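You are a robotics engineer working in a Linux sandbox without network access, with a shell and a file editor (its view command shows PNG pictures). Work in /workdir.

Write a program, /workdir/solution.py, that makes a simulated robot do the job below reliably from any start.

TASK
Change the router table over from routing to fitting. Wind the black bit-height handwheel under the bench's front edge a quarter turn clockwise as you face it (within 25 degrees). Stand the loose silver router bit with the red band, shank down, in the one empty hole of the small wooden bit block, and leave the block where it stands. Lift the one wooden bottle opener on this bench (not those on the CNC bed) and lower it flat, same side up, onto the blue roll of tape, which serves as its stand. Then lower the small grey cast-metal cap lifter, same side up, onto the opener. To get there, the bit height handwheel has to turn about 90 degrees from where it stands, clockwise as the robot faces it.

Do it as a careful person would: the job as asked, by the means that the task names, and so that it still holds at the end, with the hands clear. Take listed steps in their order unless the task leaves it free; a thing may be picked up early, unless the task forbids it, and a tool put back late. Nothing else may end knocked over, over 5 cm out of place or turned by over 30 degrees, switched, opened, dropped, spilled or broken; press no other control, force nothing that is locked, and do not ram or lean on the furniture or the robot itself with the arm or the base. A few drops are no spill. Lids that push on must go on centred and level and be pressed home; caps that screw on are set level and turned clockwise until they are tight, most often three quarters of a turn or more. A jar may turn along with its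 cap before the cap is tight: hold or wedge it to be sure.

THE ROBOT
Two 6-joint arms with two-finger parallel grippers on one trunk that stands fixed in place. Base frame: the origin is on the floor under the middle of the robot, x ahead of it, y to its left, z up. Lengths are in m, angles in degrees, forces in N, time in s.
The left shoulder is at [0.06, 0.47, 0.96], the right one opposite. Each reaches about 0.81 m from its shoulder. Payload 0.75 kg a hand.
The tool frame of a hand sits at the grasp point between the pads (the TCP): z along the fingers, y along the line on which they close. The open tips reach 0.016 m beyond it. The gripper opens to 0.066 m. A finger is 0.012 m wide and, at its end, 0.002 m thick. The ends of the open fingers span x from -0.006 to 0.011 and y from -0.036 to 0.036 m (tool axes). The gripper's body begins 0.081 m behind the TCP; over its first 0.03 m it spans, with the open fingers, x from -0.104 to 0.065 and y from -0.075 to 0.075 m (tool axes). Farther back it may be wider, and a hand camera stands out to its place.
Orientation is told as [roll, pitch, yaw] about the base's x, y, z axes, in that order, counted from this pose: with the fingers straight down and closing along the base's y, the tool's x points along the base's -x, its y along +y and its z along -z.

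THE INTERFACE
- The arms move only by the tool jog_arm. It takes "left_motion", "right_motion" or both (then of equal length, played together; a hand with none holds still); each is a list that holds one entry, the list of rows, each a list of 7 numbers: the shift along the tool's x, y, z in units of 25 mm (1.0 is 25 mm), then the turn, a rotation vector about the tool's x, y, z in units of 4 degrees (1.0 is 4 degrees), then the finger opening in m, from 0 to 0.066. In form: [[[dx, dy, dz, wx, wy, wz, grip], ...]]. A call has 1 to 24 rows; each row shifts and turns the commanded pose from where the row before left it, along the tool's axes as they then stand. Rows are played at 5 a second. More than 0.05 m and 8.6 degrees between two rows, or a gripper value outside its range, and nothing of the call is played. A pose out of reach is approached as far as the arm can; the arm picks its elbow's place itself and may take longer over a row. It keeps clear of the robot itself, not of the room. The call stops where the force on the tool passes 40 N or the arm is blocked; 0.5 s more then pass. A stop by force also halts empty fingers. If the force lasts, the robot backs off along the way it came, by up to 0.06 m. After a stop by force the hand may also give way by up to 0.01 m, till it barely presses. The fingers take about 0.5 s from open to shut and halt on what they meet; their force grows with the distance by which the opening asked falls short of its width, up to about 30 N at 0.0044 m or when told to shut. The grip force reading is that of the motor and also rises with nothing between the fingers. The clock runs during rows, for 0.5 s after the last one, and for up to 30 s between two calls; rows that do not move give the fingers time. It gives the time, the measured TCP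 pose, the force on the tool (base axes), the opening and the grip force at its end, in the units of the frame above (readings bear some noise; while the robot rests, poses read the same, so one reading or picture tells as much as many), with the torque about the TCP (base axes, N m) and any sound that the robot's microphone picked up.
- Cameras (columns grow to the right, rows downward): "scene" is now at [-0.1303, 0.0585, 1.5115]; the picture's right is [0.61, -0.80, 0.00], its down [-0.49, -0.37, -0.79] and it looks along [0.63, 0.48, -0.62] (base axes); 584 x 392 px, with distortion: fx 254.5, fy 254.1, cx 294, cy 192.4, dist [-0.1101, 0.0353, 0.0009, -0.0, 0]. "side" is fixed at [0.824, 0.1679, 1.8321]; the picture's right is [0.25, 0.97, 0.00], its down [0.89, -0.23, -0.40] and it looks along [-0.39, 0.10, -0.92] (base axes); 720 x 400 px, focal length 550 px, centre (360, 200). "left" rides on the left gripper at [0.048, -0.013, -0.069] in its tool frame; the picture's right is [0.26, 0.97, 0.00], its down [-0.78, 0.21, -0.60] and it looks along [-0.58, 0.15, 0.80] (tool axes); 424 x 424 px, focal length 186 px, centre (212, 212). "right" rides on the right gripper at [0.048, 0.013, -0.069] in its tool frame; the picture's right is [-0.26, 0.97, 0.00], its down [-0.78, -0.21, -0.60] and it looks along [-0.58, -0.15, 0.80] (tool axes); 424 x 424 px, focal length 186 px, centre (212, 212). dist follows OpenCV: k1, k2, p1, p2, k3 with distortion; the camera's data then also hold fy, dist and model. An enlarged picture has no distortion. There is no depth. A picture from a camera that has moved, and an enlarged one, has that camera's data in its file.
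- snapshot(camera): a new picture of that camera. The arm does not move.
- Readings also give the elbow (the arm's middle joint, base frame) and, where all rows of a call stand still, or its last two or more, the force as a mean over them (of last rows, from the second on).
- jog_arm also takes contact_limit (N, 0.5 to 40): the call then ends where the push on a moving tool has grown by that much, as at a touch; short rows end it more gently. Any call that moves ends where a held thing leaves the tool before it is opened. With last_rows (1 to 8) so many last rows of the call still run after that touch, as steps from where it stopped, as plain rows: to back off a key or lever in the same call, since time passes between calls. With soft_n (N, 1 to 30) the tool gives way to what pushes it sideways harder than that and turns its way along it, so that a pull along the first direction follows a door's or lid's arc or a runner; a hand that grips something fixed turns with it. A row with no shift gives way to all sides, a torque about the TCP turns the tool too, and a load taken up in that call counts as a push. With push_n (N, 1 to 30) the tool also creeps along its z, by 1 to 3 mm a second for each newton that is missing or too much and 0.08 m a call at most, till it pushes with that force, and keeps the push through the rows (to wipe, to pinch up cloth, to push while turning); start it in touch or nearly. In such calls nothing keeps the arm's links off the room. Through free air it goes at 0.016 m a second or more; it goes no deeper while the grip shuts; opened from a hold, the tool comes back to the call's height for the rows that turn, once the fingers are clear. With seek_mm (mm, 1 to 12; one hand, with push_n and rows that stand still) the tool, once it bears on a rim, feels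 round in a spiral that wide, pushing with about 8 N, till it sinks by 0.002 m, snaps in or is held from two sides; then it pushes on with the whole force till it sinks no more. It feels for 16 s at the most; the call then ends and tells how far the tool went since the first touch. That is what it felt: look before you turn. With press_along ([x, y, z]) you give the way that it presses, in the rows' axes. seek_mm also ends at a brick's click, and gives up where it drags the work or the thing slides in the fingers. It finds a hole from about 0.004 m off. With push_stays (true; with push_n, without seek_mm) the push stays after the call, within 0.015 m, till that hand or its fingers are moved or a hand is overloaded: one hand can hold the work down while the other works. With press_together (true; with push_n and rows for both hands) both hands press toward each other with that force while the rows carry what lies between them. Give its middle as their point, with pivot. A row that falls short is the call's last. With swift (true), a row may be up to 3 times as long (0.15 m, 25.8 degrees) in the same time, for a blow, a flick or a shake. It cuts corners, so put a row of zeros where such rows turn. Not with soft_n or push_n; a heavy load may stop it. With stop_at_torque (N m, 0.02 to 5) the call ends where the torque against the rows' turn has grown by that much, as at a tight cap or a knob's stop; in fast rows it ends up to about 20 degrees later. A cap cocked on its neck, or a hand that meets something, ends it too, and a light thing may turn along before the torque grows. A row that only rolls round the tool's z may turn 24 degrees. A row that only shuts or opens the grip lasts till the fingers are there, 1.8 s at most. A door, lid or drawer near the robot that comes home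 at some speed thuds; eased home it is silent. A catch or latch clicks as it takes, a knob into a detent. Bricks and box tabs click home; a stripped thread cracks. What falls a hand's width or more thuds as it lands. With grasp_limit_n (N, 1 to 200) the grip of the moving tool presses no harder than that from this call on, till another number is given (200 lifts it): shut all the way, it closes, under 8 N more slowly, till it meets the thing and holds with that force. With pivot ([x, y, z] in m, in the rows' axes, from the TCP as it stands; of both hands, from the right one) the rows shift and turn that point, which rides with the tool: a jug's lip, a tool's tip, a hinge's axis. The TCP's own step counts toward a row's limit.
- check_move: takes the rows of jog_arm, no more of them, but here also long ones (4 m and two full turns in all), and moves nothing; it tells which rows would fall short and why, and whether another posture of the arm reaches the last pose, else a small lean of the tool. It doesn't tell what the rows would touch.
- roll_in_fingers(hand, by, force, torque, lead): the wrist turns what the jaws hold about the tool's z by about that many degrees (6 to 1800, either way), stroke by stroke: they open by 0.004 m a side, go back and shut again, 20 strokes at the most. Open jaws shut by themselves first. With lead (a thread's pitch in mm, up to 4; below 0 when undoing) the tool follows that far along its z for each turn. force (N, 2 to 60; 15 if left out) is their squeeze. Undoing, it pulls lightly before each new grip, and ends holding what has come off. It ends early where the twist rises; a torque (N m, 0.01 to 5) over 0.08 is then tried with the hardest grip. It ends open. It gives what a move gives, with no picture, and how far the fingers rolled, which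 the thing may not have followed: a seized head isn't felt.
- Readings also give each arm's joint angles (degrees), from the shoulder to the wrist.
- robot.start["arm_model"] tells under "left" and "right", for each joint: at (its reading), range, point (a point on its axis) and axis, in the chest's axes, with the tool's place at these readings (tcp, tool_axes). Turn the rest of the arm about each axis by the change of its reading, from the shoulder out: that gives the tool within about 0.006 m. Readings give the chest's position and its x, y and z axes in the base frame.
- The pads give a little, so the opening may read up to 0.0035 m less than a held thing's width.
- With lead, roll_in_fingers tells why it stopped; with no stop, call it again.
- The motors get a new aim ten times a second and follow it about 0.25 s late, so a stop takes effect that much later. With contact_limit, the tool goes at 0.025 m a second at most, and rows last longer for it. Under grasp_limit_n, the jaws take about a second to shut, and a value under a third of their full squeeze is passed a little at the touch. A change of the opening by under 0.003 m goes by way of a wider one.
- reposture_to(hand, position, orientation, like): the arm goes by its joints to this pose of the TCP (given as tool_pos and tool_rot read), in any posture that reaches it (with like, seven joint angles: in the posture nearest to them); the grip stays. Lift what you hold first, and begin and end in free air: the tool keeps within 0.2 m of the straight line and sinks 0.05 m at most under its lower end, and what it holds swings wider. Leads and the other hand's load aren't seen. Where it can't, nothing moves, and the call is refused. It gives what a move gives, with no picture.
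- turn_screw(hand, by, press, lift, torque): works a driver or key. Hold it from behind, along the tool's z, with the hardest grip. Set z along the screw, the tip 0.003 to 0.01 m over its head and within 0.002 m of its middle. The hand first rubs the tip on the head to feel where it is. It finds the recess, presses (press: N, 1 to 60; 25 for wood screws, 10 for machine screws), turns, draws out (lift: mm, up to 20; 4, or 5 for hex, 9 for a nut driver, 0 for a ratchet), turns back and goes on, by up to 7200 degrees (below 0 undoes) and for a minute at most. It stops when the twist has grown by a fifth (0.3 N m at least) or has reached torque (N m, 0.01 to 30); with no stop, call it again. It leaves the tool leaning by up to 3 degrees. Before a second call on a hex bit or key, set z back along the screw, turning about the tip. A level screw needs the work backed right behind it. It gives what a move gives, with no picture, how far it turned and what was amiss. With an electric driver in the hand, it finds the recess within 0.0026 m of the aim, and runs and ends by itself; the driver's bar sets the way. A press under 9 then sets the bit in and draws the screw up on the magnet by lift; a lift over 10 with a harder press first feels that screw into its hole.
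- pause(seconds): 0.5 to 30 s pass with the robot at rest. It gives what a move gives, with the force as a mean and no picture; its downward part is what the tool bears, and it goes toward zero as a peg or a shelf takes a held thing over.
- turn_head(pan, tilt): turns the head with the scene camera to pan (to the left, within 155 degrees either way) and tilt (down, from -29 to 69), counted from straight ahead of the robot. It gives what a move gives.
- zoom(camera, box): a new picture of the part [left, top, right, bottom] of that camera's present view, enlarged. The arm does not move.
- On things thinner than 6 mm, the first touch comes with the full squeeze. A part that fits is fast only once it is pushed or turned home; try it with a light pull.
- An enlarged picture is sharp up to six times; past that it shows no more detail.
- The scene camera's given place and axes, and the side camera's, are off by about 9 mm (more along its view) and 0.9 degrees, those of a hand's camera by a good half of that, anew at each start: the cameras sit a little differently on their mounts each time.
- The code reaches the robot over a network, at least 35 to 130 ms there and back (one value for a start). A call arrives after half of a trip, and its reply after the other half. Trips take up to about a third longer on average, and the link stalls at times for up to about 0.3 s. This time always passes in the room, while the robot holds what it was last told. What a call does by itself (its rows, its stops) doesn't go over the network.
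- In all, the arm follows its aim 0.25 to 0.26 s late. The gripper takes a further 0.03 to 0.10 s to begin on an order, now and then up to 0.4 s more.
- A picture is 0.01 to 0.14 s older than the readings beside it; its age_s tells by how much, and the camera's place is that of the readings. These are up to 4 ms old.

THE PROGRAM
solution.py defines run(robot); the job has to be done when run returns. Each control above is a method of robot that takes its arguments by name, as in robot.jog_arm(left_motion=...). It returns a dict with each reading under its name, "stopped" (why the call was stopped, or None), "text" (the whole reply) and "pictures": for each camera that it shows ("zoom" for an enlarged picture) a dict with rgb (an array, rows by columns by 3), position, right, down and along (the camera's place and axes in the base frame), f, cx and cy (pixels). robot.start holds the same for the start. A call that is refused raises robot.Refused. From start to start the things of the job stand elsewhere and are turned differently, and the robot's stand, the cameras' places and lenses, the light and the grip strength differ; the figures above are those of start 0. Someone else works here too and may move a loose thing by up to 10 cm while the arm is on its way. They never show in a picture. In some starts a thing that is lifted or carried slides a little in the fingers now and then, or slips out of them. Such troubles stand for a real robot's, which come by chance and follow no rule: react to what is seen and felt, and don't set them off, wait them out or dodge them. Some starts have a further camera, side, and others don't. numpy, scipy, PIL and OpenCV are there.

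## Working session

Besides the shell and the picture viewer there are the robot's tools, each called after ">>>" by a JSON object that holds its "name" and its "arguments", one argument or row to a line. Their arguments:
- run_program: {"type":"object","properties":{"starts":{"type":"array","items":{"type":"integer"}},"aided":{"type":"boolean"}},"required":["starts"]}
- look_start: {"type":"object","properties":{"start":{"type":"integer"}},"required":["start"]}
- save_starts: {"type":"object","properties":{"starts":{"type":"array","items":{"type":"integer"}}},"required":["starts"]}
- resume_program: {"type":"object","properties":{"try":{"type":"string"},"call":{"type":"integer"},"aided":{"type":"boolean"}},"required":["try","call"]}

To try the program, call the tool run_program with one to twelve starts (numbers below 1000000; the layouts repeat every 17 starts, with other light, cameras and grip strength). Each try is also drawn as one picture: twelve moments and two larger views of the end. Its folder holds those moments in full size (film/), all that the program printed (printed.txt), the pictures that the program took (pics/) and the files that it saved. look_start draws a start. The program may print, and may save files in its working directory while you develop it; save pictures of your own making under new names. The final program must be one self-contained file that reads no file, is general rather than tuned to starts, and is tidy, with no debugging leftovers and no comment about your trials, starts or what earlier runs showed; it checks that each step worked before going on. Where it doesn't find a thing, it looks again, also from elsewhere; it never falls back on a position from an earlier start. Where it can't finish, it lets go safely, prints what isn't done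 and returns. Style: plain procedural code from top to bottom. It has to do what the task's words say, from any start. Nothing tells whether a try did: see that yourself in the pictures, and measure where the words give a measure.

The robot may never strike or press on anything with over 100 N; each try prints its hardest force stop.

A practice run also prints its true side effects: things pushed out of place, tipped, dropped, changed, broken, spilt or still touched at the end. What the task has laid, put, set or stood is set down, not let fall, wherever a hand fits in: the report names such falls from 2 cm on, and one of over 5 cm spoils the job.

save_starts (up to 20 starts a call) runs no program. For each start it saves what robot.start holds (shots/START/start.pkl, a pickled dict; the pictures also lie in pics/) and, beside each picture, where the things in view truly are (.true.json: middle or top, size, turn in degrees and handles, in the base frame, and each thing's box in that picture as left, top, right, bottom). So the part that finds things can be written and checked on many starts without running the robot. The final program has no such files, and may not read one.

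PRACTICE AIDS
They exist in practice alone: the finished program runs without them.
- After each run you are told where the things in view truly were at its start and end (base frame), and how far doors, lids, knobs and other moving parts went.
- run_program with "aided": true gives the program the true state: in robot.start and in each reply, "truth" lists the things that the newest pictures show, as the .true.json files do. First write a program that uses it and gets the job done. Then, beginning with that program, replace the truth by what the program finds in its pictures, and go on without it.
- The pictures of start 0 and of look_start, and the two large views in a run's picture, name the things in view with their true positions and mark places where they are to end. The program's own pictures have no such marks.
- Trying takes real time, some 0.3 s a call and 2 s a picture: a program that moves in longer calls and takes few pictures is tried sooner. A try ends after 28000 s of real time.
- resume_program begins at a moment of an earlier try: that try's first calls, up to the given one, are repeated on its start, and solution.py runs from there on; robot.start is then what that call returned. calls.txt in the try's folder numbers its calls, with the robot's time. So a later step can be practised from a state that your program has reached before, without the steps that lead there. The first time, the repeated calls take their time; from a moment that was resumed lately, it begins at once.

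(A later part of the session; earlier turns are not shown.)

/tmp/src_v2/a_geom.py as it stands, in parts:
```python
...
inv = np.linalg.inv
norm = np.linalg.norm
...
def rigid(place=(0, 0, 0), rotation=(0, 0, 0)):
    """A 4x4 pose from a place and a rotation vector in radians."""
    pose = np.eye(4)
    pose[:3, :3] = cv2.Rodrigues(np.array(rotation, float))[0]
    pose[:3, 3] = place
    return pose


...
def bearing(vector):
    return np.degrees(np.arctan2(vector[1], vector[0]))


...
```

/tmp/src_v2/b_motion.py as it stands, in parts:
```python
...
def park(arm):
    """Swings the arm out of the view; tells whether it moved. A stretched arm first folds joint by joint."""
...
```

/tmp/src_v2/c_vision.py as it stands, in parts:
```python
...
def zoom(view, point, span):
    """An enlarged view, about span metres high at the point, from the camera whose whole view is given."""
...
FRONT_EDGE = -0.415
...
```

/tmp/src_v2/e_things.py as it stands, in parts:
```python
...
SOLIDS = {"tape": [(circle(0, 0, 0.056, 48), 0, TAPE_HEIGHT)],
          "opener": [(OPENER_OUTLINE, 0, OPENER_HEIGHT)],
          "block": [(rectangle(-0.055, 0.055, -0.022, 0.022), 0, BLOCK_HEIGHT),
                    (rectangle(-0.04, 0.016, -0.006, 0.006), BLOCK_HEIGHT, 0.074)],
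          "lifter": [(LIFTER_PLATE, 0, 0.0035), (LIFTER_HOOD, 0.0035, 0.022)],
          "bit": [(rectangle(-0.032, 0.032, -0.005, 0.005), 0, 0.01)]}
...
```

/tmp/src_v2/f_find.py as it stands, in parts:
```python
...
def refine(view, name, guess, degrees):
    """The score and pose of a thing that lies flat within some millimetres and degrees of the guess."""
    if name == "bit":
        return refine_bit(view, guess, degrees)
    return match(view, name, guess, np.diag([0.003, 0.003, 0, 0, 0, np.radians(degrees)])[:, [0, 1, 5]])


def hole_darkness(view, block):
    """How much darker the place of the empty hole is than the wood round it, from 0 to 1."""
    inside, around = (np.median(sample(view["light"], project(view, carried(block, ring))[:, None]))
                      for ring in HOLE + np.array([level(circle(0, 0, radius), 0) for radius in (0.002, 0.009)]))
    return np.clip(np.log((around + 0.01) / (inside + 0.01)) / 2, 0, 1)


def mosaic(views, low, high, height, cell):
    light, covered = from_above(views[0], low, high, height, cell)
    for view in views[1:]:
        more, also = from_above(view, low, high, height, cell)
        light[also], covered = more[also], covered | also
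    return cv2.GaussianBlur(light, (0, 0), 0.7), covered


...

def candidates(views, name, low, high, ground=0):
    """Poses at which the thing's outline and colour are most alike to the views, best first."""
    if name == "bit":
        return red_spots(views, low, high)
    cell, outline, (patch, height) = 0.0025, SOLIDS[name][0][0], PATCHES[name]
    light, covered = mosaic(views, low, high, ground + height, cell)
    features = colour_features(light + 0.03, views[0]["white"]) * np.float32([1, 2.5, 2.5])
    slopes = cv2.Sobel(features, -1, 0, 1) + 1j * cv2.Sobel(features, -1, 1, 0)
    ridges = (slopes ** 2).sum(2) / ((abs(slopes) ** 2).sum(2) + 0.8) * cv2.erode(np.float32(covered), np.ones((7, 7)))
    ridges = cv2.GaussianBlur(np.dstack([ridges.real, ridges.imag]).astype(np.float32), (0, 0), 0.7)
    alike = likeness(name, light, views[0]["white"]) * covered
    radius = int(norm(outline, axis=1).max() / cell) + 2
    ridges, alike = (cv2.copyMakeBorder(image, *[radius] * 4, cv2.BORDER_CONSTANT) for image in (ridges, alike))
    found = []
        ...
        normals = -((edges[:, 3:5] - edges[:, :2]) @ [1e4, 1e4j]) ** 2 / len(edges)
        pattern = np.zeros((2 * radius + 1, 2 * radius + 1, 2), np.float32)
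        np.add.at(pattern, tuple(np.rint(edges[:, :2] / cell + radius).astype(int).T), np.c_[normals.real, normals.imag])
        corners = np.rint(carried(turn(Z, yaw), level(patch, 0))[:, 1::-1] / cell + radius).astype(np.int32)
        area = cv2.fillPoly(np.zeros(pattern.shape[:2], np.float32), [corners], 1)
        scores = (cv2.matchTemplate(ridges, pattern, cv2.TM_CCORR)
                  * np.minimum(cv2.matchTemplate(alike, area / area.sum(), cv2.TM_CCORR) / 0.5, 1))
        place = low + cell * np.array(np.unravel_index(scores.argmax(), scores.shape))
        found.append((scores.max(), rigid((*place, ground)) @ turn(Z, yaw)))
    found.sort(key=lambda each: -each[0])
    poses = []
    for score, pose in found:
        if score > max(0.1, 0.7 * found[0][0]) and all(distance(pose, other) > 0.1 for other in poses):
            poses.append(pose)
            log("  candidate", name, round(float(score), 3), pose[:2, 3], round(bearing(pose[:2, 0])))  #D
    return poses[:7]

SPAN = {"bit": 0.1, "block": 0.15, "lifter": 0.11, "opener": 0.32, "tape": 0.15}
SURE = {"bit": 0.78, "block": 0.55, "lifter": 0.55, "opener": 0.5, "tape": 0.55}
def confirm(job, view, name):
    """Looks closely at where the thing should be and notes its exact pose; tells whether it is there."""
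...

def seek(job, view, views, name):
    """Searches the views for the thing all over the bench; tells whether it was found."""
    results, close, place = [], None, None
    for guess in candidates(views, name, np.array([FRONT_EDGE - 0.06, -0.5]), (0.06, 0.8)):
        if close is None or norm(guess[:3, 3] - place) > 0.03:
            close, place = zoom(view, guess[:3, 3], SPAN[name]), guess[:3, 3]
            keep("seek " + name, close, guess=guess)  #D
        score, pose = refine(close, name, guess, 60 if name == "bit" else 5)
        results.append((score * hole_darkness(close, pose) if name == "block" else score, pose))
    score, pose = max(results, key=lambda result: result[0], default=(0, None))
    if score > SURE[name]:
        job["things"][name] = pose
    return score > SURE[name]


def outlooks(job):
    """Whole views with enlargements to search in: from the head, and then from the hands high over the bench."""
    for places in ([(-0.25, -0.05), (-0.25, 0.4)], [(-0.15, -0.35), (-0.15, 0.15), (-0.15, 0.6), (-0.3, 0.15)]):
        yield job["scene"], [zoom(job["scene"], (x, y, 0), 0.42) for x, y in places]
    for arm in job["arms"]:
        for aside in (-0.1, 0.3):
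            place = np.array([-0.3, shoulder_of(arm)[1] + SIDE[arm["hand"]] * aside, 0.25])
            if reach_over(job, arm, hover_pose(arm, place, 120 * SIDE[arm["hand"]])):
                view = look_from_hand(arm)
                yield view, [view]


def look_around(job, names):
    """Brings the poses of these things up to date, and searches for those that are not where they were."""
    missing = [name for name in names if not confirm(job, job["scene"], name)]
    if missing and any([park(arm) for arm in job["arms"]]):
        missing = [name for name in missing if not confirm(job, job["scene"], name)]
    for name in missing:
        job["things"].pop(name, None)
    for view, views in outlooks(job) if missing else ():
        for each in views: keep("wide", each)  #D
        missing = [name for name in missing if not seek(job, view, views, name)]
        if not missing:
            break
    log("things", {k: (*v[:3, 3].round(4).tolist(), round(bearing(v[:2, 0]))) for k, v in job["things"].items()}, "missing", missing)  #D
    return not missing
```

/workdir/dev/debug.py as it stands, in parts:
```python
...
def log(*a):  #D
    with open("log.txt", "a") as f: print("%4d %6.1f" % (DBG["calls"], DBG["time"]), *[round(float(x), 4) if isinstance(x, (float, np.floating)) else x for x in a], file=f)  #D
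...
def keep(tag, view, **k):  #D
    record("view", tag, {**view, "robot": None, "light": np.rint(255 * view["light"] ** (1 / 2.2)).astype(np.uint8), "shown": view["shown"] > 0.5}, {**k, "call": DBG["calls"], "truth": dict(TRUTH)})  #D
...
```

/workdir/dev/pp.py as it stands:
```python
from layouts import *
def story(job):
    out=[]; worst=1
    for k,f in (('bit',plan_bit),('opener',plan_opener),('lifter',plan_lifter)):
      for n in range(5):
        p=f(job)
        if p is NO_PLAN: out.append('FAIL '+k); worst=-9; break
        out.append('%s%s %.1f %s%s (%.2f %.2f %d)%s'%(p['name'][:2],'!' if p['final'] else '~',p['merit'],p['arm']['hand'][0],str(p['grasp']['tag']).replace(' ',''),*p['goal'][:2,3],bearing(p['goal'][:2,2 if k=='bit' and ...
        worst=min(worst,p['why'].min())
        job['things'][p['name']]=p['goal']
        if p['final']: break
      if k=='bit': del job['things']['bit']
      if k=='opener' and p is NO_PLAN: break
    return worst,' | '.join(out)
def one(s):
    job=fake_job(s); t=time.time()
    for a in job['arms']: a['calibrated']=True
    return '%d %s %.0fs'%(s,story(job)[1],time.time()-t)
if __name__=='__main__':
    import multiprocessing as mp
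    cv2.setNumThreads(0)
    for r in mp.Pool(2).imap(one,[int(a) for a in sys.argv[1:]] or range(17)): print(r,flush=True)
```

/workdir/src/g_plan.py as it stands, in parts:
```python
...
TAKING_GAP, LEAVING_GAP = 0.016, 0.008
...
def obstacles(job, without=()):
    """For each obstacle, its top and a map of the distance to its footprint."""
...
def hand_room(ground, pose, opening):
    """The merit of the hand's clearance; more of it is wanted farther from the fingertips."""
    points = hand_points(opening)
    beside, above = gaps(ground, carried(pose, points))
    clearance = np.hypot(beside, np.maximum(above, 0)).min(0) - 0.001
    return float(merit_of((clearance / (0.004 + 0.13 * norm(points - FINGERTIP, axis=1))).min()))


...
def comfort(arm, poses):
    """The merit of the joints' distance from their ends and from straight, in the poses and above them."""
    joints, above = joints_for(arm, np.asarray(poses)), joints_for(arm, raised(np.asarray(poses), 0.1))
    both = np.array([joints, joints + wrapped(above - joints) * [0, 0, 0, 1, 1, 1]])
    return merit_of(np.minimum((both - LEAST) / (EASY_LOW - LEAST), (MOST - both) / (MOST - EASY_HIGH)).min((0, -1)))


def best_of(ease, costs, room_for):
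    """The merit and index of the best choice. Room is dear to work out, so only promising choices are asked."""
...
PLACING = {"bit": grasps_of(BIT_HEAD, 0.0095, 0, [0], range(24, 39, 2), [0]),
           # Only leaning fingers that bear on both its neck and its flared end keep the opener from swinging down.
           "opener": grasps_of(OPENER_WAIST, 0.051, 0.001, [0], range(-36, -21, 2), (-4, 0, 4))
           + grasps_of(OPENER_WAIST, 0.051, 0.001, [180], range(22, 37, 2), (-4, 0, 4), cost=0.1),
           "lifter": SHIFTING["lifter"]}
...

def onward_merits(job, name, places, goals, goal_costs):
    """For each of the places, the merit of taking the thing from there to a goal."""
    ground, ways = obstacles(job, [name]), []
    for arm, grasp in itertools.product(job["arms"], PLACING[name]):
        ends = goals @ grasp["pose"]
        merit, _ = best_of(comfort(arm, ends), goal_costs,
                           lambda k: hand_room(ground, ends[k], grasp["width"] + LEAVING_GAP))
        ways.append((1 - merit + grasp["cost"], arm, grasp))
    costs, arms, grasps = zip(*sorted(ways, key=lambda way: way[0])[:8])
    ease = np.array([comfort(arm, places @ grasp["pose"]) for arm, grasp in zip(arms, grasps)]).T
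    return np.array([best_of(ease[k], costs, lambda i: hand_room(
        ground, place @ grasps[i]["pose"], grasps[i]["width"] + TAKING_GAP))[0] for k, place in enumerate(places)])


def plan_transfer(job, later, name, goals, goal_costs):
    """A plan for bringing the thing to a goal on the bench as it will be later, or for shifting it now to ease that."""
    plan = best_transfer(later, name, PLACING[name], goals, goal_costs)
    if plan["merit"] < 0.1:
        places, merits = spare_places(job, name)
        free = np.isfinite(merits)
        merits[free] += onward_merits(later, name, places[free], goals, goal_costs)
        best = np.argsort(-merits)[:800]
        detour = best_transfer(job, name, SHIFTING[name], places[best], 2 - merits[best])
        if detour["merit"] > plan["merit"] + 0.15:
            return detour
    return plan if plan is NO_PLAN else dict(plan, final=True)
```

```bash
cd /workdir && python3 - <<'E'
p='/workdir/src/g_plan.py'; s=open(p).read()
a=s.index('def onward_merits'); b=s.index('def plan_transfer')
s=s[:a]+'''def onward_merits(job, name, places, goals, goal_costs):
    """For each of the places, the merit of taking the thing from there to a goal."""
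    ground, ways = obstacles(job, [name]), []
    for arm in job["arms"]:
        choices = []
        for grasp in PLACING[name]:
            ends = goals @ grasp["pose"]
            merit, _ = best_of(comfort(arm, ends), goal_costs,
                               lambda k: hand_room(ground, ends[k], grasp["width"] + LEAVING_GAP))
            choices.append((1 - merit + grasp["cost"], arm, grasp))
        ways += sorted(choices, key=lambda choice: choice[0])[:5]
    costs, arms, grasps = zip(*ways)
    ease = np.array([comfort(arm, places @ grasp["pose"]) for arm, grasp in zip(arms, grasps)]).T
    return np.array([best_of(ease[k], costs, lambda i: hand_room(
        ground, place @ grasps[i]["pose"], grasps[i]["width"] + TAKING_GAP))[0] for k, place in enumerate(places)])


'''+s[b:]
open(p,'w').write(s)
p='/workdir/src/f_find.py'; s=open(p).read()
s=s.replace('def candidates(views, name, low, high, ground=0):','def candidates(views, name, low, high):').replace('mosaic(views, low, high, ground + height, cell)','mosaic(views, low, high, height, cell)').replace('rigid((*place, ground))','rigid((*place, 0))')
a=s.index('def seek(job'); b=s.index('def outlooks')
s=s[:a]+'''def resting_poses(job, view, name, guess):
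    """The guess, and before it the pose on top of the tape or the opener that would look the same from the camera."""
    support = "tape" if name == "opener" else "opener"
    if support in job["things"] and name not in ("tape", "block"):
        (outline, _, top), under = SOLIDS[support][0], job["things"][support]
        sight = view["pose"][:3, 3] - guess[:3, 3]
        on_top = rigid(sight * (under[2, 3] + top) / sight[2]) @ guess
        if cv2.pointPolygonTest(np.float32(outline), (inv(under) @ on_top)[:2, 3].tolist(), False) > 0:
            return [on_top, guess]
    return [guess]


def seek(job, view, views, name):
    """Searches the views for the thing all over the bench; tells whether it was found."""
    best, close, place = SURE[name], None, None
    for guess in candidates(views, name, np.array([FRONT_EDGE - 0.06, -0.5]), (0.06, 0.8)):
        if close is None or norm(guess[:3, 3] - place) > 0.03:
            close, place = zoom(view, guess[:3, 3], SPAN[name]), guess[:3, 3]
            keep("seek " + name, close, guess=guess)  #D
        for resting in resting_poses(job, view, name, guess):
            score, pose = refine(close, name, resting, 60 if name == "bit" else 5)
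            score *= hole_darkness(close, pose) if name == "block" else 1
            if score > best:
                best, job["things"][name] = score + 0.03, pose
    return best > SURE[name]


'''+s[b:]
a=s.index('def look_around')
s=s[:a]+'''def look_around(job, needed):
    """Brings the things' poses up to date, searching for those that have moved; tells whether the needed ones are seen."""
    missing = [name for name in SOLIDS if name in (*needed, *job["things"]) and not confirm(job, job["scene"], name)]
    if missing and any([park(arm) for arm in job["arms"]]):
        missing = [name for name in missing if not confirm(job, job["scene"], name)]
    for view, views in outlooks(job) if missing else ():
        for each in views: keep("wide", each)  #D
        missing = [name for name in missing if not (confirm(job, view, name) or seek(job, view, views, name))]
        if not set(missing) & set(needed):
            break
    log("things", {k: (*v[:3, 3].round(4).tolist(), round(bearing(v[:2, 0]))) for k, v in job["things"].items()}, "missing", missing)  #D
    return not set(missing) & set(needed)
'''
s=s.replace('if not (confirm(job, view, name) or seek(job, view, views, name))]','if not seek(job, view, views, name)]')
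open(p,'w').write(s)
E
OMP_NUM_THREADS=1 python3 dev/pp.py 8 13 0; ./build.sh
```

```text
8 bi~ 0.6 l(180,35,0) (-0.36 -0.08 -75) | bi! 1.0 r(0,32,0) (-0.25 -0.05 -99) | op~ 0.2 l(180,0,0) (-0.35 0.51 -108) | op! 0.7 l(0,-30,0) (-0.20 0.28 -58) | li! 0.7 l(0,-25,0) (-0.19 0.27 -58) 4s
13 bi~ 0.7 r(180,35,0) (-0.23 -0.20 59) | bi! 1.0 r(0,32,0) (-0.25 -0.05 -135) | op~ 0.1 l(180,0,0) (-0.31 0.49 -151) | op! 0.3 l(0,-28,0) (-0.21 0.27 -1) | li! 0.5 r(180,-30,-8) (-0.19 0.27 -131) 4s
0 bi~ 0.2 l(180,35,-5) (-0.36 0.04 59) | bi! 0.9 l(0,24,0) (-0.25 -0.05 -135) | op! 0.5 l(0,-24,4) (-0.20 0.28 -50) | li! 0.7 l(0,35,0) (-0.19 0.27 133) 3s
1586 solution.py
```

>>> {"name": "run_program", "arguments": {
  "starts": [0,8,11,13,9,12],
  "aided": true
}}

```text
start 0: the program ran to its end; ended at 281 s after 190 calls; force stops 0; side effects: none; picture: runs/021_start0/film.png
truly, at the start (base frame, m): bit height handwheel middle [0.475, 0.04, 0.749], turned to -0.0 degrees (shut 0.0, open 360.0); straight bit middle [0.572, 0.342, 0.834], turned 90.0 degrees; fourth bit hole top [0.62, 0.224, 0.838], turned 0.0 degrees; rounded bottle opener middle [0.55, 0.61, 0.839], turned -90.0 degrees; masking tape middle [0.691, 0.545, 0.842], turned -90.0 degrees; cast cap lifter middle [0.583, 0.406, 0.841], turned 103.0 degrees; end mill middle [0.62, 0.296, 0.871], turned 0.0 degrees; v-groove bit middle [0.62, 0.272, 0.869], turned 0.0 degrees; ball-nose bit middle [0.62, 0.248, 0.871], turned 0.0 degrees; bit block middle [0.62, 0.26, 0.845], turned -90.0 degrees
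truly, at the end (base frame, m): bit height handwheel middle [0.475, 0.036, 0.745], turned to 87.0 degrees (shut 0.0, open 360.0); straight bit middle [0.619, 0.224, 0.87], turned 66.0 degrees; fourth bit hole top [0.619, 0.223, 0.838], turned -1.0 degrees; rounded bottle opener middle [0.678, 0.564, 0.864], turned -61.0 degrees; masking tape middle [0.692, 0.545, 0.842], turned -90.0 degrees; cast cap lifter middle [0.683, 0.555, 0.885], turned 134.0 degrees
truly, parts that move: bit height handwheel turns from 0 (shut) to 360 (open) degrees: -0 at the start, -0 to 87 on the way, 87 at the end; outfeed featherboard knob turns from 0 (shut) to 180 (open) degrees: 0 at the start, 0 to 0 on the way, 0 at the end; outfeed featherboard slides from 0 (shut) to 22 (open) mm: 0 at the start, 0 to 0 on the way, 0 at the end; router fence slides from 0 (shut) to 113 (open) mm: 0 at the start, 0 to 0 on the way, 0 at the end; round-over bit turns from 0 (shut) to 360 (open) degrees: 0 at the start, 0 to 0 on the way, 0 at the end; infeed featherboard knob turns from 0 (shut) to 180 (open) degrees: 0 at the start, 0 to 0 on the way, 0 at the end; guide bearing turns from 0 (shut) to 360 (open) degrees: 0 at the start, 0 to 0 on the way, 0 at the end; infeed featherboard slides from 0 (shut) to 22 (open) mm: 0 at the start, 0 to 0 on the way, 0 at the end
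The job is done.

start 8: the program ran to its end; ended at 323 s after 220 calls; force stops 0; side effects: none; picture: runs/021_start8/film.png
truly, at the start (base frame, m): bit height handwheel middle [0.425, -0.21, 0.749], turned to -0.0 degrees (shut 0.0, open 360.0); straight bit middle [0.522, 0.092, 0.834], turned 90.0 degrees; fourth bit hole top [0.57, -0.026, 0.838], turned 0.0 degrees; rounded bottle opener middle [0.526, 0.472, 0.839], turned -178.0 degrees; masking tape middle [0.641, 0.295, 0.842], turned -90.0 degrees; cast cap lifter middle [0.539, 0.16, 0.841], turned -98.0 degrees; v-groove bit middle [0.57, 0.022, 0.869], turned 0.0 degrees; ball-nose bit middle [0.57, -0.002, 0.871], turned 0.0 degrees; end mill middle [0.57, 0.046, 0.871], turned 0.0 degrees; bit block middle [0.57, 0.01, 0.845], turned -90.0 degrees
truly, at the end (base frame, m): bit height handwheel middle [0.425, -0.214, 0.745], turned to 83.8 degrees (shut 0.0, open 360.0); straight bit middle [0.57, -0.026, 0.87], turned 102.0 degrees; fourth bit hole top [0.57, -0.026, 0.838], turned 0.0 degrees; rounded bottle opener middle [0.63, 0.315, 0.864], turned -60.0 degrees; masking tape middle [0.641, 0.295, 0.842], turned -90.0 degrees; cast cap lifter middle [0.634, 0.308, 0.885], turned -58.0 degrees
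truly, parts that move: bit height handwheel turns from 0 (shut) to 360 (open) degrees: -0 at the start, -0 to 83.8 on the way, 83.8 at the end; router switch turns from 0 (shut) to 30 (open) degrees: -0 at the start, -0 to -0 on the way, -0 at the end; infeed featherboard knob turns from 0 (shut) to 180 (open) degrees: 0 at the start, 0 to 0 on the way, 0 at the end; sander switch slides from 0 (shut) to 14 (open) mm: 0 at the start, 0 to 0 on the way, 0 at the end; infeed featherboard slides from 0 (shut) to 22 (open) mm: 0 at the start, 0 to 0 on the way, 0 at the end; round-over bit turns from 0 (shut) to 360 (open) degrees: 0 at the start, 0 to 0 on the way, 0 at the end; sander pad turns from 0 (shut) to 360 (open) degrees: -0 at the start, -0 to -0 on the way, -0 at the end; guide bearing turns from 0 (shut) to 360 (open) degrees: 0 at the start, 0 to 0 on the way, 0 at the end
The job is done.

start 11: the program ran to its end; ended at 335 s after 245 calls; force stops 1, the hardest at 40 N; side effects: none; picture: runs/021_start11/film.png
truly, at the start (base frame, m): bit height handwheel middle [0.525, -0.01, 0.749], turned to -0.0 degrees (shut 0.0, open 360.0); straight bit middle [0.622, 0.292, 0.834], turned 90.0 degrees; fourth bit hole top [0.67, 0.174, 0.838], turned 0.0 degrees; rounded bottle opener middle [0.564, 0.569, 0.839], turned 89.0 degrees; masking tape middle [0.737, 0.564, 0.842], turned 10.0 degrees; cast cap lifter middle [0.645, 0.365, 0.841], turned -160.0 degrees; ball-nose bit middle [0.67, 0.198, 0.871], turned 0.0 degrees
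truly, at the end (base frame, m): bit height handwheel middle [0.525, -0.014, 0.745], turned to 92.2 degrees (shut 0.0, open 360.0); straight bit middle [0.67, 0.174, 0.87], turned 37.0 degrees; fourth bit hole top [0.67, 0.174, 0.838], turned 0.0 degrees; rounded bottle opener middle [0.719, 0.551, 0.864], turned 29.0 degrees; masking tape middle [0.737, 0.564, 0.842], turned 10.0 degrees; cast cap lifter middle [0.735, 0.557, 0.885], turned -161.0 degrees
truly, parts that move: bit height handwheel turns from 0 (shut) to 360 (open) degrees: -0 at the start, -0 to 92.2 on the way, 92.2 at the end; outfeed featherboard knob turns from 0 (shut) to 180 (open) degrees: 0 at the start, 0 to 0 on the way, 0 at the end; outfeed featherboard slides from 0 (shut) to 22 (open) mm: 0 at the start, 0 to 0 on the way, 0 at the end; guide bearing turns from 0 (shut) to 360 (open) degrees: 0 at the start, 0 to 0 on the way, 0 at the end; round-over bit turns from 0 (shut) to 360 (open) degrees: 0 at the start, 0 to 0 on the way, 0 at the end; infeed featherboard knob turns from 0 (shut) to 180 (open) degrees: 0 at the start, 0 to 0 on the way, 0 at the end; router fence slides from 0 (shut) to 113 (open) mm: 0 at the start, 0 to 0 on the way, 0 at the end; infeed featherboard slides from 0 (shut) to 22 (open) mm: 0 at the start, 0 to 0 on the way, 0 at the end
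The job is done.

start 13: the program ran to its end; ended at 128 s after 70 calls; force stops 1, the hardest at 40 N; side effects: none; picture: runs/021_start13/film.png
truly, at the start (base frame, m): bit height handwheel middle [0.325, -0.51, 0.749], turned to -0.0 degrees (shut 0.0, open 360.0); straight bit middle [0.422, -0.207, 0.834], turned 90.0 degrees; fourth bit hole top [0.47, -0.326, 0.838], turned 0.0 degrees; rounded bottle opener middle [0.425, 0.187, 0.839], turned 179.0 degrees; masking tape middle [0.541, -0.005, 0.842], turned -90.0 degrees; cast cap lifter middle [0.516, -0.146, 0.841], turned -171.0 degrees; v-groove bit middle [0.47, -0.278, 0.869], turned 0.0 degrees; ball-nose bit middle [0.47, -0.302, 0.871], turned 0.0 degrees; end mill middle [0.47, -0.254, 0.871], turned 0.0 degrees; bit block middle [0.47, -0.29, 0.845], turned -90.0 degrees
truly, at the end (base frame, m): bit height handwheel middle [0.325, -0.506, 0.744], turned to -102.3 degrees (shut 0.0, open 360.0); straight bit middle [0.422, -0.207, 0.834], turned 90.0 degrees; fourth bit hole top [0.47, -0.326, 0.838], turned 0.0 degrees; rounded bottle opener middle [0.425, 0.187, 0.839], turned 179.0 degrees; masking tape middle [0.541, -0.005, 0.842], turned -90.0 degrees; cast cap lifter middle [0.516, -0.146, 0.841], turned -171.0 degrees
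truly, parts that move: bit height handwheel turns from 0 (shut) to 360 (open) degrees: -0 at the start, -102.3 to -0 on the way, -102.3 at the end; infeed featherboard knob turns from 0 (shut) to 180 (open) degrees: 0 at the start, 0 to 0 on the way, 0 at the end; guide bearing turns from 0 (shut) to 360 (open) degrees: 0 at the start, 0 to 0 on the way, 0 at the end; round-over bit turns from 0 (shut) to 360 (open) degrees: 0 at the start, 0 to 0 on the way, 0 at the end; infeed featherboard slides from 0 (shut) to 22 (open) mm: 0 at the start, 0 to 0 on the way, 0 at the end; router switch turns from 0 (shut) to 30 (open) degrees: -0 at the start, -0 to -0 on the way, -0 at the end; router fence slides from 0 (shut) to 113 (open) mm: 0 at the start, 0 to 0 on the way, 0 at the end
Not done: winding the handwheel a quarter turn; standing the bit in the block; laying the opener on the tape; laying the cap lifter on the opener

start 9: the program ran to its end; ended at 389 s after 368 calls; force stops 0; side effects: none; picture: runs/021_start9/film.png
truly, at the start (base frame, m): bit height handwheel middle [0.525, -0.81, 0.749], turned to -0.0 degrees (shut 0.0, open 360.0); straight bit middle [0.622, -0.508, 0.834], turned 90.0 degrees; fourth bit hole top [0.67, -0.626, 0.838], turned 0.0 degrees; rounded bottle opener middle [0.671, -0.15, 0.839], turned 2.0 degrees; masking tape middle [0.62, -0.303, 0.842], turned 6.0 degrees; cast cap lifter middle [0.734, -0.433, 0.841], turned 103.0 degrees; end mill middle [0.67, -0.554, 0.871], turned 0.0 degrees; v-groove bit middle [0.67, -0.578, 0.869], turned 0.0 degrees
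truly, at the end (base frame, m): bit height handwheel middle [0.525, -0.814, 0.745], turned to 87.5 degrees (shut 0.0, open 360.0); straight bit middle [0.589, -0.53, 0.834], turned 161.0 degrees; fourth bit hole top [0.674, -0.628, 0.838], turned 2.0 degrees; rounded bottle opener middle [0.671, -0.15, 0.839], turned 2.0 degrees; masking tape middle [0.62, -0.303, 0.842], turned 6.0 degrees; cast cap lifter middle [0.734, -0.433, 0.841], turned 103.0 degrees
truly, parts that move: bit height handwheel turns from 0 (shut) to 360 (open) degrees: -0 at the start, -0 to 87.5 on the way, 87.5 at the end; round-over bit turns from 0 (shut) to 360 (open) degrees: 0 at the start, 0 to 0 on the way, 0 at the end; outfeed featherboard knob turns from 0 (shut) to 180 (open) degrees: 0 at the start, 0 to 0 on the way, 0 at the end; outfeed featherboard slides from 0 (shut) to 22 (open) mm: 0 at the start, 0 to 0 on the way, 0 at the end; router fence slides from 0 (shut) to 113 (open) mm: 0 at the start, 0 to 0 on the way, 0 at the end; infeed featherboard knob turns from 0 (shut) to 180 (open) degrees: 0 at the start, 0 to 0 on the way, 0 at the end; infeed featherboard slides from 0 (shut) to 22 (open) mm: 0 at the start, 0 to 0 on the way, 0 at the end; guide bearing turns from 0 (shut) to 360 (open) degrees: 0 at the start, 0 to 0 on the way, 0 at the end
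Not done: standing the bit in the block; laying the opener on the tape; laying the cap lifter on the opener

start 12: the program ran to its end; ended at 265 s after 185 calls; force stops 0; side effects: none; picture: runs/021_start12/film.png
truly, at the start (base frame, m): bit height handwheel middle [0.425, -0.31, 0.749], turned to -0.0 degrees (shut 0.0, open 360.0); straight bit middle [0.522, -0.007, 0.834], turned 90.0 degrees; fourth bit hole top [0.57, -0.126, 0.838], turned 0.0 degrees; rounded bottle opener middle [0.5, 0.26, 0.839], turned -90.0 degrees; masking tape middle [0.641, 0.195, 0.842], turned -90.0 degrees; cast cap lifter middle [0.613, 0.052, 0.841], turned -3.0 degrees; v-groove bit middle [0.57, -0.078, 0.869], turned 0.0 degrees; ball-nose bit middle [0.57, -0.102, 0.871], turned 0.0 degrees; end mill middle [0.57, -0.054, 0.871], turned 0.0 degrees; bit block middle [0.57, -0.09, 0.845], turned -90.0 degrees
truly, at the end (base frame, m): bit height handwheel middle [0.425, -0.314, 0.745], turned to 91.2 degrees (shut 0.0, open 360.0); straight bit middle [0.568, -0.127, 0.87], turned 87.0 degrees; fourth bit hole top [0.568, -0.127, 0.838], turned -1.0 degrees; rounded bottle opener middle [0.621, 0.196, 0.864], turned -10.0 degrees; masking tape middle [0.641, 0.195, 0.842], turned -90.0 degrees; cast cap lifter middle [0.633, 0.192, 0.885], turned 6.0 degrees
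truly, parts that move: bit height handwheel turns from 0 (shut) to 360 (open) degrees: -0 at the start, -0 to 91.2 on the way, 91.2 at the end; infeed featherboard knob turns from 0 (shut) to 180 (open) degrees: 0 at the start, 0 to 0 on the way, 0 at the end; round-over bit turns from 0 (shut) to 360 (open) degrees: 0 at the start, 0 to 0 on the way, 0 at the end; infeed featherboard slides from 0 (shut) to 22 (open) mm: 0 at the start, 0 to 0 on the way, 0 at the end; router switch turns from 0 (shut) to 30 (open) degrees: -0 at the start, -0 to -0 on the way, -0 at the end; sander switch slides from 0 (shut) to 14 (open) mm: 0 at the start, 0 to 0 on the way, 0 at the end; router fence slides from 0 (shut) to 113 (open) mm: 0 at the start, 0 to 0 on the way, 0 at the end; outfeed featherboard knob turns from 0 (shut) to 180 (open) degrees: 0 at the start, 0 to 0 on the way, 0 at the end
The job is done.
```

```bash
cd /workdir; grep -v "candidate\|match" runs/021_start13/log.txt | cut -c1-260; echo; grep -B3 -A4 "STOP" runs/021_start11/log.txt | cut -c1-260
```

```text
  11   17.5 head 0.953 [-0.0094 -0.004   0.0046  0.0051 -0.0043  0.0036]
  23   17.5   refine bit 0.9808 38.72 [-2.1994 -0.2944] 4.5 0.5053
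  24   17.5 things {'tape': (-0.184, 0.2647, 0.0, 0), 'opener': (-0.3, 0.4565, 0.0, 179), 'block': (-0.2554, -0.0198, 0.0, -90), 'lifter': (-0.2086, 0.1239, 0.0, -171), 'bit': (-0.3037, 0.0627, 0.0, 4)} missing []
  25   17.5 wheel -2 0.9118
  25   17.5 plan wheel 0.1258 (np.int64(1), array([ 30, -10,   0]))
  29   31.7 mount right 0.8645 [ 0.0018  0.0037 -0.0041  0.0048  0.0032 -0.0043]
  30   31.7   look right 111 0.967 [11.0796  2.4169  0.6748] [ 1.744  -0.4673 -2.7565]
  32   36.2   look right 256 0.6502 [1.7724 0.3208 0.215 ] [-0.0839  0.0914  0.0135]
  34   40.6   look right 388 0.7787 [-1.2314  1.3216  0.7338] [0.1061 0.2725 0.0191]
  35   44.5   move right [-0.4477 -0.2425 -0.0179] miss [ 2.0295 -3.0346  0.7121] [0. 0. 0.]
  36   46.4   move right [-0.4477 -0.2425 -0.0179] miss [-0.323  -0.7839  0.5041] [0.118  0.0663 0.1489]
  37   49.0   move right [-0.4408 -0.2228 -0.052 ] miss [-1.6052 10.6092  4.9573] [0.118  0.0663 0.1489]
  38   51.1   move right [-0.4408 -0.2228 -0.052 ] miss [-1.4243  9.7761  4.2409] [-0.4919  0.4235 -0.0657]
  39   52.6 TEXT jog_arm ['stopped in row 5 (right hand): the force on the tool passed its limit at 40 N (the readings are from after the stop); the commanded pose is now the measured one']
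  39   52.6 STOP [-30.6486  14.917  147.9422  53.1989  40.798  -80.8236] 0.022 stopped in row 5 (right hand): the force on the tool passed its limit at 40 N (the readings are from after the stop); the commanded pose is now the measured one
  40   55.2   move right [-0.4489 -0.2333 -0.0139] miss [ 2.5195 -9.1951 -0.6797] [-0.995   0.6668 -0.2506]
  44   63.4 wheel -12 0.9365
  44   63.4 plan wheel -0.0018 (np.int64(1), array([ 30, -10,   0]))
  46   68.3   look right 388 0.7838 [-0.338   0.1079  0.8345] [-0.0014  0.1187 -0.0191]
  47   72.1   move right [-0.4477 -0.2391 -0.0223] miss [ 2.1952 -2.0263  2.1107] [0. 0. 0.]
  48   74.0   move right [-0.4477 -0.2391 -0.0223] miss [ 1.1902 -1.5499  0.1706] [-0.0203  0.273   0.1227]
  49   76.6   move right [-0.4408 -0.2194 -0.0564] miss [-3.9327  9.4881  2.1577] [-0.0203  0.273   0.1227]
  50   78.7   move right [-0.4408 -0.2194 -0.0564] miss [-4.1379  9.3985  0.4227] [-0.5795  0.4527 -0.2333]
  51   80.7   move right [-0.4408 -0.2194 -0.0564] miss [-4.14    8.5     0.5251] [-1.      0.3318 -0.4618]
  52   82.7   move right [-0.4408 -0.2194 -0.0564] miss [-4.0247  8.2933  1.0314] [-1.      0.2083 -0.6458]
  53   85.4   move right [-0.451  -0.2319 -0.0217] miss [  6.6126 -12.1699   1.2163] [-1.      0.2083 -0.6458]
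  56   92.7 wheel -22 0.9525
  56   92.7 plan wheel -0.0078 (np.int64(1), array([ 30, -10,   0]))
  58   97.5   look right 376 0.7863 [0.0934 0.0208 0.346 ] [-0.0333  0.0701 -0.0078]
  59  101.4   move right [-0.4477 -0.2366 -0.0273] miss [  5.1672 -12.2249   0.3173] [-1.      0.2083 -0.6458]
  60  103.4   move right [-0.4477 -0.2366 -0.0273] miss [ 4.2602 -5.5705 -0.6993] [-0.3928  0.3446 -0.2763]
  61  105.2   move right [-0.4477 -0.2366 -0.0273] miss [ 1.3294 -3.5061  1.0387] [-0.2552  0.301  -0.0551]
  62  107.1   move right [-0.4477 -0.2366 -0.0273] miss [-0.9088 -0.0613 -1.3129] [-0.0948  0.5463 -0.0428]
  63  109.7   move right [-0.4408 -0.2169 -0.0614] miss [-5.6449  7.277  -1.1659] [-0.0948  0.5463 -0.0428]
  64  111.8   move right [-0.4408 -0.2169 -0.0614] miss [ 2.6405 -3.7264  1.7034] [-0.3243  0.2122 -0.2258]
  65  113.6   move right [-0.4408 -0.2169 -0.0614] miss [ 0.851  -2.2958 -0.4374] [-0.1522  0.5003 -0.1733]
  67  120.1   move right [-0.4465 -0.2956 -0.027 ] miss [ 1.4469 -2.6847 -0.2352] [-0.1522  0.5003 -0.1733]
  70  127.9 wheel 258 0.942
  70  127.9 plan wheel -inf None

   3    5.8 TEXT jog_arm ['stopped in row 3 (right hand): the force on the tool passed its limit at 40 N (the readings are from after the stop); the commanded pose is now the measured one']
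   3    5.8 STOP [ 64.3979  40.3924  32.6777  -0.1958 106.3962  64.3404] 0.1504 stopped in row 3 (right hand): the force on the tool passed its limit at 40 N (the readings are from after the stop); the commanded pose is now the measured one
  13   21.6 head 0.8986 [-0.0383 -0.0394  0.0099  0.0187 -0.0117  0.0214]
  15   21.6   candidate tape 0.81 [-0.19    0.3325] 0
  16   21.6   match tape 0.96 1.0 [1.7279 0.5284 0.    ] [0.     0.     0.2954]
  16   21.6   candidate opener 0.542 [-0.3575  0.345 ] 90
--
 144  211.4   move left [-0.3624  0.242   0.0194] miss [-0.3087 -0.1236 -1.4341] [-0.1177  0.4038  0.1891]
 145  213.4 gripped opener 0.05 28.6
 146  215.8 TEXT jog_arm ['stopped in row 9 (left hand): the held thing left the tool; the commanded pose is now the measured one']
 146  215.8 STOP [  8.9531  39.196   70.8619 -25.8524  78.459  108.7199] 0.0098 stopped in row 9 (left hand): the held thing left the tool; the commanded pose is now the measured one
 147  215.8   look left 63 0.7193 [ 0.0841 -0.5954  0.5051] [-0.0321  0.0413 -0.0995]
 148  215.8   match opener 0.34 1.0 [  3.8844  -5.0137 -15.1277] [-5.8985 -0.8984 -1.7196]
 148  215.8 lifted opener 0.0 0.4451
 150  219.7   move left [-0.3615  0.2432  0.0717] miss [1.217  1.2104 6.4146] [-0.1177  0.4038  0.1891]
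```

```bash
cd /workdir && grep "PLAN\|TIP\|match bit\|match block\|gripped\|lifted\|support" runs/021_start9/log.txt | cut -c1-170 | head -70
```

```text
  15   12.5   match block 0.99 1.0 [-0.2438  0.0964  0.    ] [ 0.      0.     -0.0565]
  15   12.5   match block 0.98 1.0 [-0.2278  0.0595  0.    ] [ 0.      0.     -0.0865]
  44   63.3   match block 0.98 1.0 [-0.0082 -0.0083  0.    ] [ 0.      0.     -0.0021]
  46   63.3 PLAN bit False 0.2537 right (0, -5, -10) [-0.339  0.04   0.   ] 75 [0.91 0.73 0.95]
  54   81.7 gripped bit 0.0082 22.6
  57   83.7   match bit 0.89 1.0 [ 1.1476 -0.2955 -1.8396] [-0.0366 -0.9429  1.1633]
  57   83.7 lifted bit 0.0082 0.8444
  60   89.4   match bit 0.62 1.0 [ 1.5121  1.3748 -3.0898] [ 7.0165 -2.2156  3.283 ]
  67   98.6   match block 0.48 0.37 [-0.1594 -0.0278  0.    ] [0.     0.     0.1328]
  72  106.4   match block 0.98 1.0 [0.0146 0.0118 0.    ] [ 0.      0.     -0.0116]
  78  106.4 PLAN bit True 0.9197 right (0, 24, 0) [-0.2525 -0.0526  0.0469] 50 [0.94 0.99 1.  ]
  85  122.0 gripped bit 0.0053 22.8
  88  124.0   match bit 0.52 1.0 [ 0.7311 -0.4437  5.9153] [ 9.8055 -2.7706  0.2304]
  88  124.0 lifted bit 0.0053 0.1782
  91  134.3   match block 0.91 1.0 [-0.0117 -0.0382  0.    ] [0.     0.     0.0833]
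  91  134.3 support moved [ 0.0359 -0.0342  0.    ]
  94  139.7   match block 0.91 1.0 [ 0.0371 -0.1721  0.4843] [0.0847 0.2759 0.2357]
  94  139.7   match bit 0.6 1.0 [-3.1772 -5.295   1.2658] [-4.1342  3.2187 -0.0416]
  94  139.7 TIP 0.008 [ 1.3682 -1.6947  4.5292] [-1.0376  0.2942] aim [0. 0.] depth -0.0045
  97  142.3   match block 0.91 1.0 [ 0.1877 -0.7543 -0.5922] [-0.0541 -0.208  -0.0683]
  97  142.3 TIP -0.004 [-1.1684 -1.4043 -7.3939] [0.2058 0.6293] aim [0. 0.] depth 0.0075
 100  144.9   match block 0.93 1.0 [ 1.6127 -0.4207 -0.5687] [-0.046  -0.1235  0.6396]
 100  144.9 TIP -0.015 [-0.576   0.5508 -9.3092] [-0.1102 -0.5865] aim [0. 0.] depth 0.009
 103  147.2   match block 0.89 1.0 [ 1.2105  0.1228 -0.5388] [ 0.0145 -0.1828  0.3803]
 103  147.2 TIP -0.015 [-0.7311  0.9759 -9.317 ] [ 0.2877 -0.3556] aim [0. 0.] depth 0.009
 106  150.2   match block 0.9 1.0 [-0.6704  0.48    0.8448] [0.1482 0.0819 0.3233]
 106  150.2   match bit 0.65 1.0 [-1.5588 -2.4777  0.1006] [-7.2386  3.0819  0.0541]
 106  150.2 TIP 0.004 [-0.3599 -0.1222  7.0909] [-0.0089 -0.0246] aim [ 0.3656 -0.488 ] depth -0.007
 109  152.6   match block 0.89 1.0 [-0.4596  0.0941  0.4531] [0.0351 0.1084 0.037 ]
 109  152.6   match bit 0.66 1.0 [-1.2821 -2.2779  0.1022] [-6.7245  2.5561  0.054 ]
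 109  152.6 TIP 0.004 [-0.2032  0.6222  6.3075] [ 0.0093 -0.1735] aim [ 0.3656 -0.488 ] depth -0.0065
 112  155.5   match block 0.9 1.0 [ 0.4757 -0.8455 -0.2464] [-0.2337 -0.0053 -0.1695]
 112  155.5 TIP -0.004 [ 0.2733 -0.7257 -7.5024] [ 0.0245 -0.2759] aim [ 0.3656 -0.488 ] depth 0.0075
 115  158.1   match block 0.91 1.0 [ 0.3987 -0.0422 -0.6613] [ 0.0477 -0.0668  0.0621]
 115  158.1 TIP -0.015 [ 0.2316  1.6915 -9.2787] [ 0.2364 -0.928 ] aim [ 0.3656 -0.488 ] depth 0.009
 118  160.4   match block 0.91 1.0 [ 0.544  -0.1336 -0.3842] [ 0.0247 -0.1084  0.0751]
 118  160.4 TIP -0.015 [-0.2722  1.4402 -9.3328] [ 0.3443 -0.6687] aim [ 0.3656 -0.488 ] depth 0.009
 121  163.3   match block 0.89 1.0 [-0.3147 -0.1251  0.5813] [0.0397 0.0413 0.2228]
 121  163.3   match bit 0.64 1.0 [-0.1035 -0.9352  0.4111] [-1.633   0.944   0.0305]
 121  163.3 TIP 0.004 [ 1.1473 -1.4506  0.6832] [0.0755 0.0936] aim [ 0.5016 -1.2081] depth -0.0005
 124  165.7   match block 0.89 1.0 [ 0.4696  0.1677 -0.5415] [-0.1009 -0.0178 -0.0551]
 124  165.7 TIP -0.004 [ 0.9995 -1.1358 -5.7091] [ 0.0191 -0.1927] aim [ 0.5016 -1.2081] depth 0.006
 127  168.2   match block 0.86 1.0 [ 0.6666  0.2402 -0.3435] [ 0.0086 -0.1078 -0.057 ]
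 127  168.2 TIP -0.0137 [ 0.9352  0.6742 -9.2538] [ 0.2273 -0.4307] aim [ 0.5016 -1.2081] depth 0.009
 130  170.5   match block 0.9 1.0 [ 0.5035  0.0533 -0.5588] [-0.0305 -0.1391 -0.0465]
 130  170.5 TIP -0.015 [-0.3529  0.9282 -9.6398] [ 0.1423 -0.6618] aim [ 0.5016 -1.2081] depth 0.009
 133  173.5   match block 0.91 1.0 [-1.1927  0.391   1.0411] [0.1055 0.1592 0.1225]
 133  173.5   match bit 0.58 1.0 [-0.5584 -3.0304  0.5669] [-6.1661  2.2116  0.0759]
 133  173.5 TIP 0.004 [ 0.7449 -2.0271  2.529 ] [ 0.0584 -0.0073] aim [ 0.6781 -1.6722] depth -0.0025
 136  176.1   match block 0.89 1.0 [ 0.2037  0.0499 -0.0671] [-0.0587  0.0839 -0.0239]
 136  176.1 TIP -0.004 [ 1.469  -0.4901 -2.7592] [-0.1423 -0.4347] aim [ 0.6781 -1.6722] depth 0.0025
 139  178.6   match block 0.92 1.0 [ 0.5271  0.0818 -0.5107] [-0.0292 -0.1273 -0.0314]
 139  178.6 TIP -0.0108 [ 1.363  -0.7771 -7.5189] [-0.1505 -0.3447] aim [ 0.6781 -1.6722] depth 0.0075
 142  181.2   match block 0.91 1.0 [ 0.2697 -0.1597 -0.2337] [ 0.0164 -0.0329  0.0004]
 142  181.2 TIP -0.015 [ 0.7896  0.4827 -9.557 ] [-0.009  -0.8891] aim [ 0.6781 -1.6722] depth 0.0095
 145  183.6   match block 0.91 1.0 [ 1.036  -0.0178 -0.6675] [-0.0319 -0.1624 -0.0731]
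 145  183.6 TIP -0.015 [-0.0183  0.6044 -9.6244] [ 0.241  -0.9887] aim [ 0.6781 -1.6722] depth 0.009
 148  186.6   match block 0.84 1.0 [-1.2214  0.3828  1.1452] [0.1362 0.1345 0.1865]
 148  186.6 TIP 0.004 [ 0.5074 -2.7012 -1.351 ] [0.3413 0.3944] aim [ 0.6872 -1.9744] depth 0.0015
 151  188.7   match block 0.87 1.0 [ 0.0828 -0.5175 -0.3367] [-0.0494  0.1005 -0.0158]
 151  188.7 TIP -0.004 [ 1.1    -1.5355 -4.0779] [-0.0999 -0.3779] aim [ 0.6872 -1.9744] depth 0.004
 154  191.3   match block 0.92 1.0 [ 0.5421  0.1678 -0.3742] [-0.0585 -0.1104 -0.1023]
 154  191.3 TIP -0.0121 [ 1.8018 -0.6367 -9.5599] [-0.1622 -0.4254] aim [ 0.6872 -1.9744] depth 0.0095
 157  193.7   match block 0.91 1.0 [ 0.6819 -0.2467 -0.4752] [-0.0474  0.0065 -0.0285]
 157  193.7 TIP -0.015 [ 1.0764  0.2367 -9.7451] [-0.0523 -0.9065] aim [ 0.6872 -1.9744] depth 0.0095
 160  196.6   match block 0.89 1.0 [-0.7893  1.0187  0.3672] [0.0225 0.039  0.0819]
 160  196.6   match bit 0.63 1.0 [-1.1837 -2.8866  1.1308] [-5.7172 -0.3496  0.0589]
 160  196.6 TIP 0.004 [ 2.0036 -1.225   6.1815] [-0.3744 -0.3682] aim [ 0.1491 -2.    ] depth -0.0065
 163  199.4   match block 0.87 1.0 [ 0.544   0.1756 -0.2811] [ 0.0375 -0.1235 -0.0445]
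 163  199.4 TIP -0.004 [ 0.7774 -2.9182 -8.3092] [-0.1392  0.1694] aim [ 0.1491 -2.    ] depth 0.0085
```

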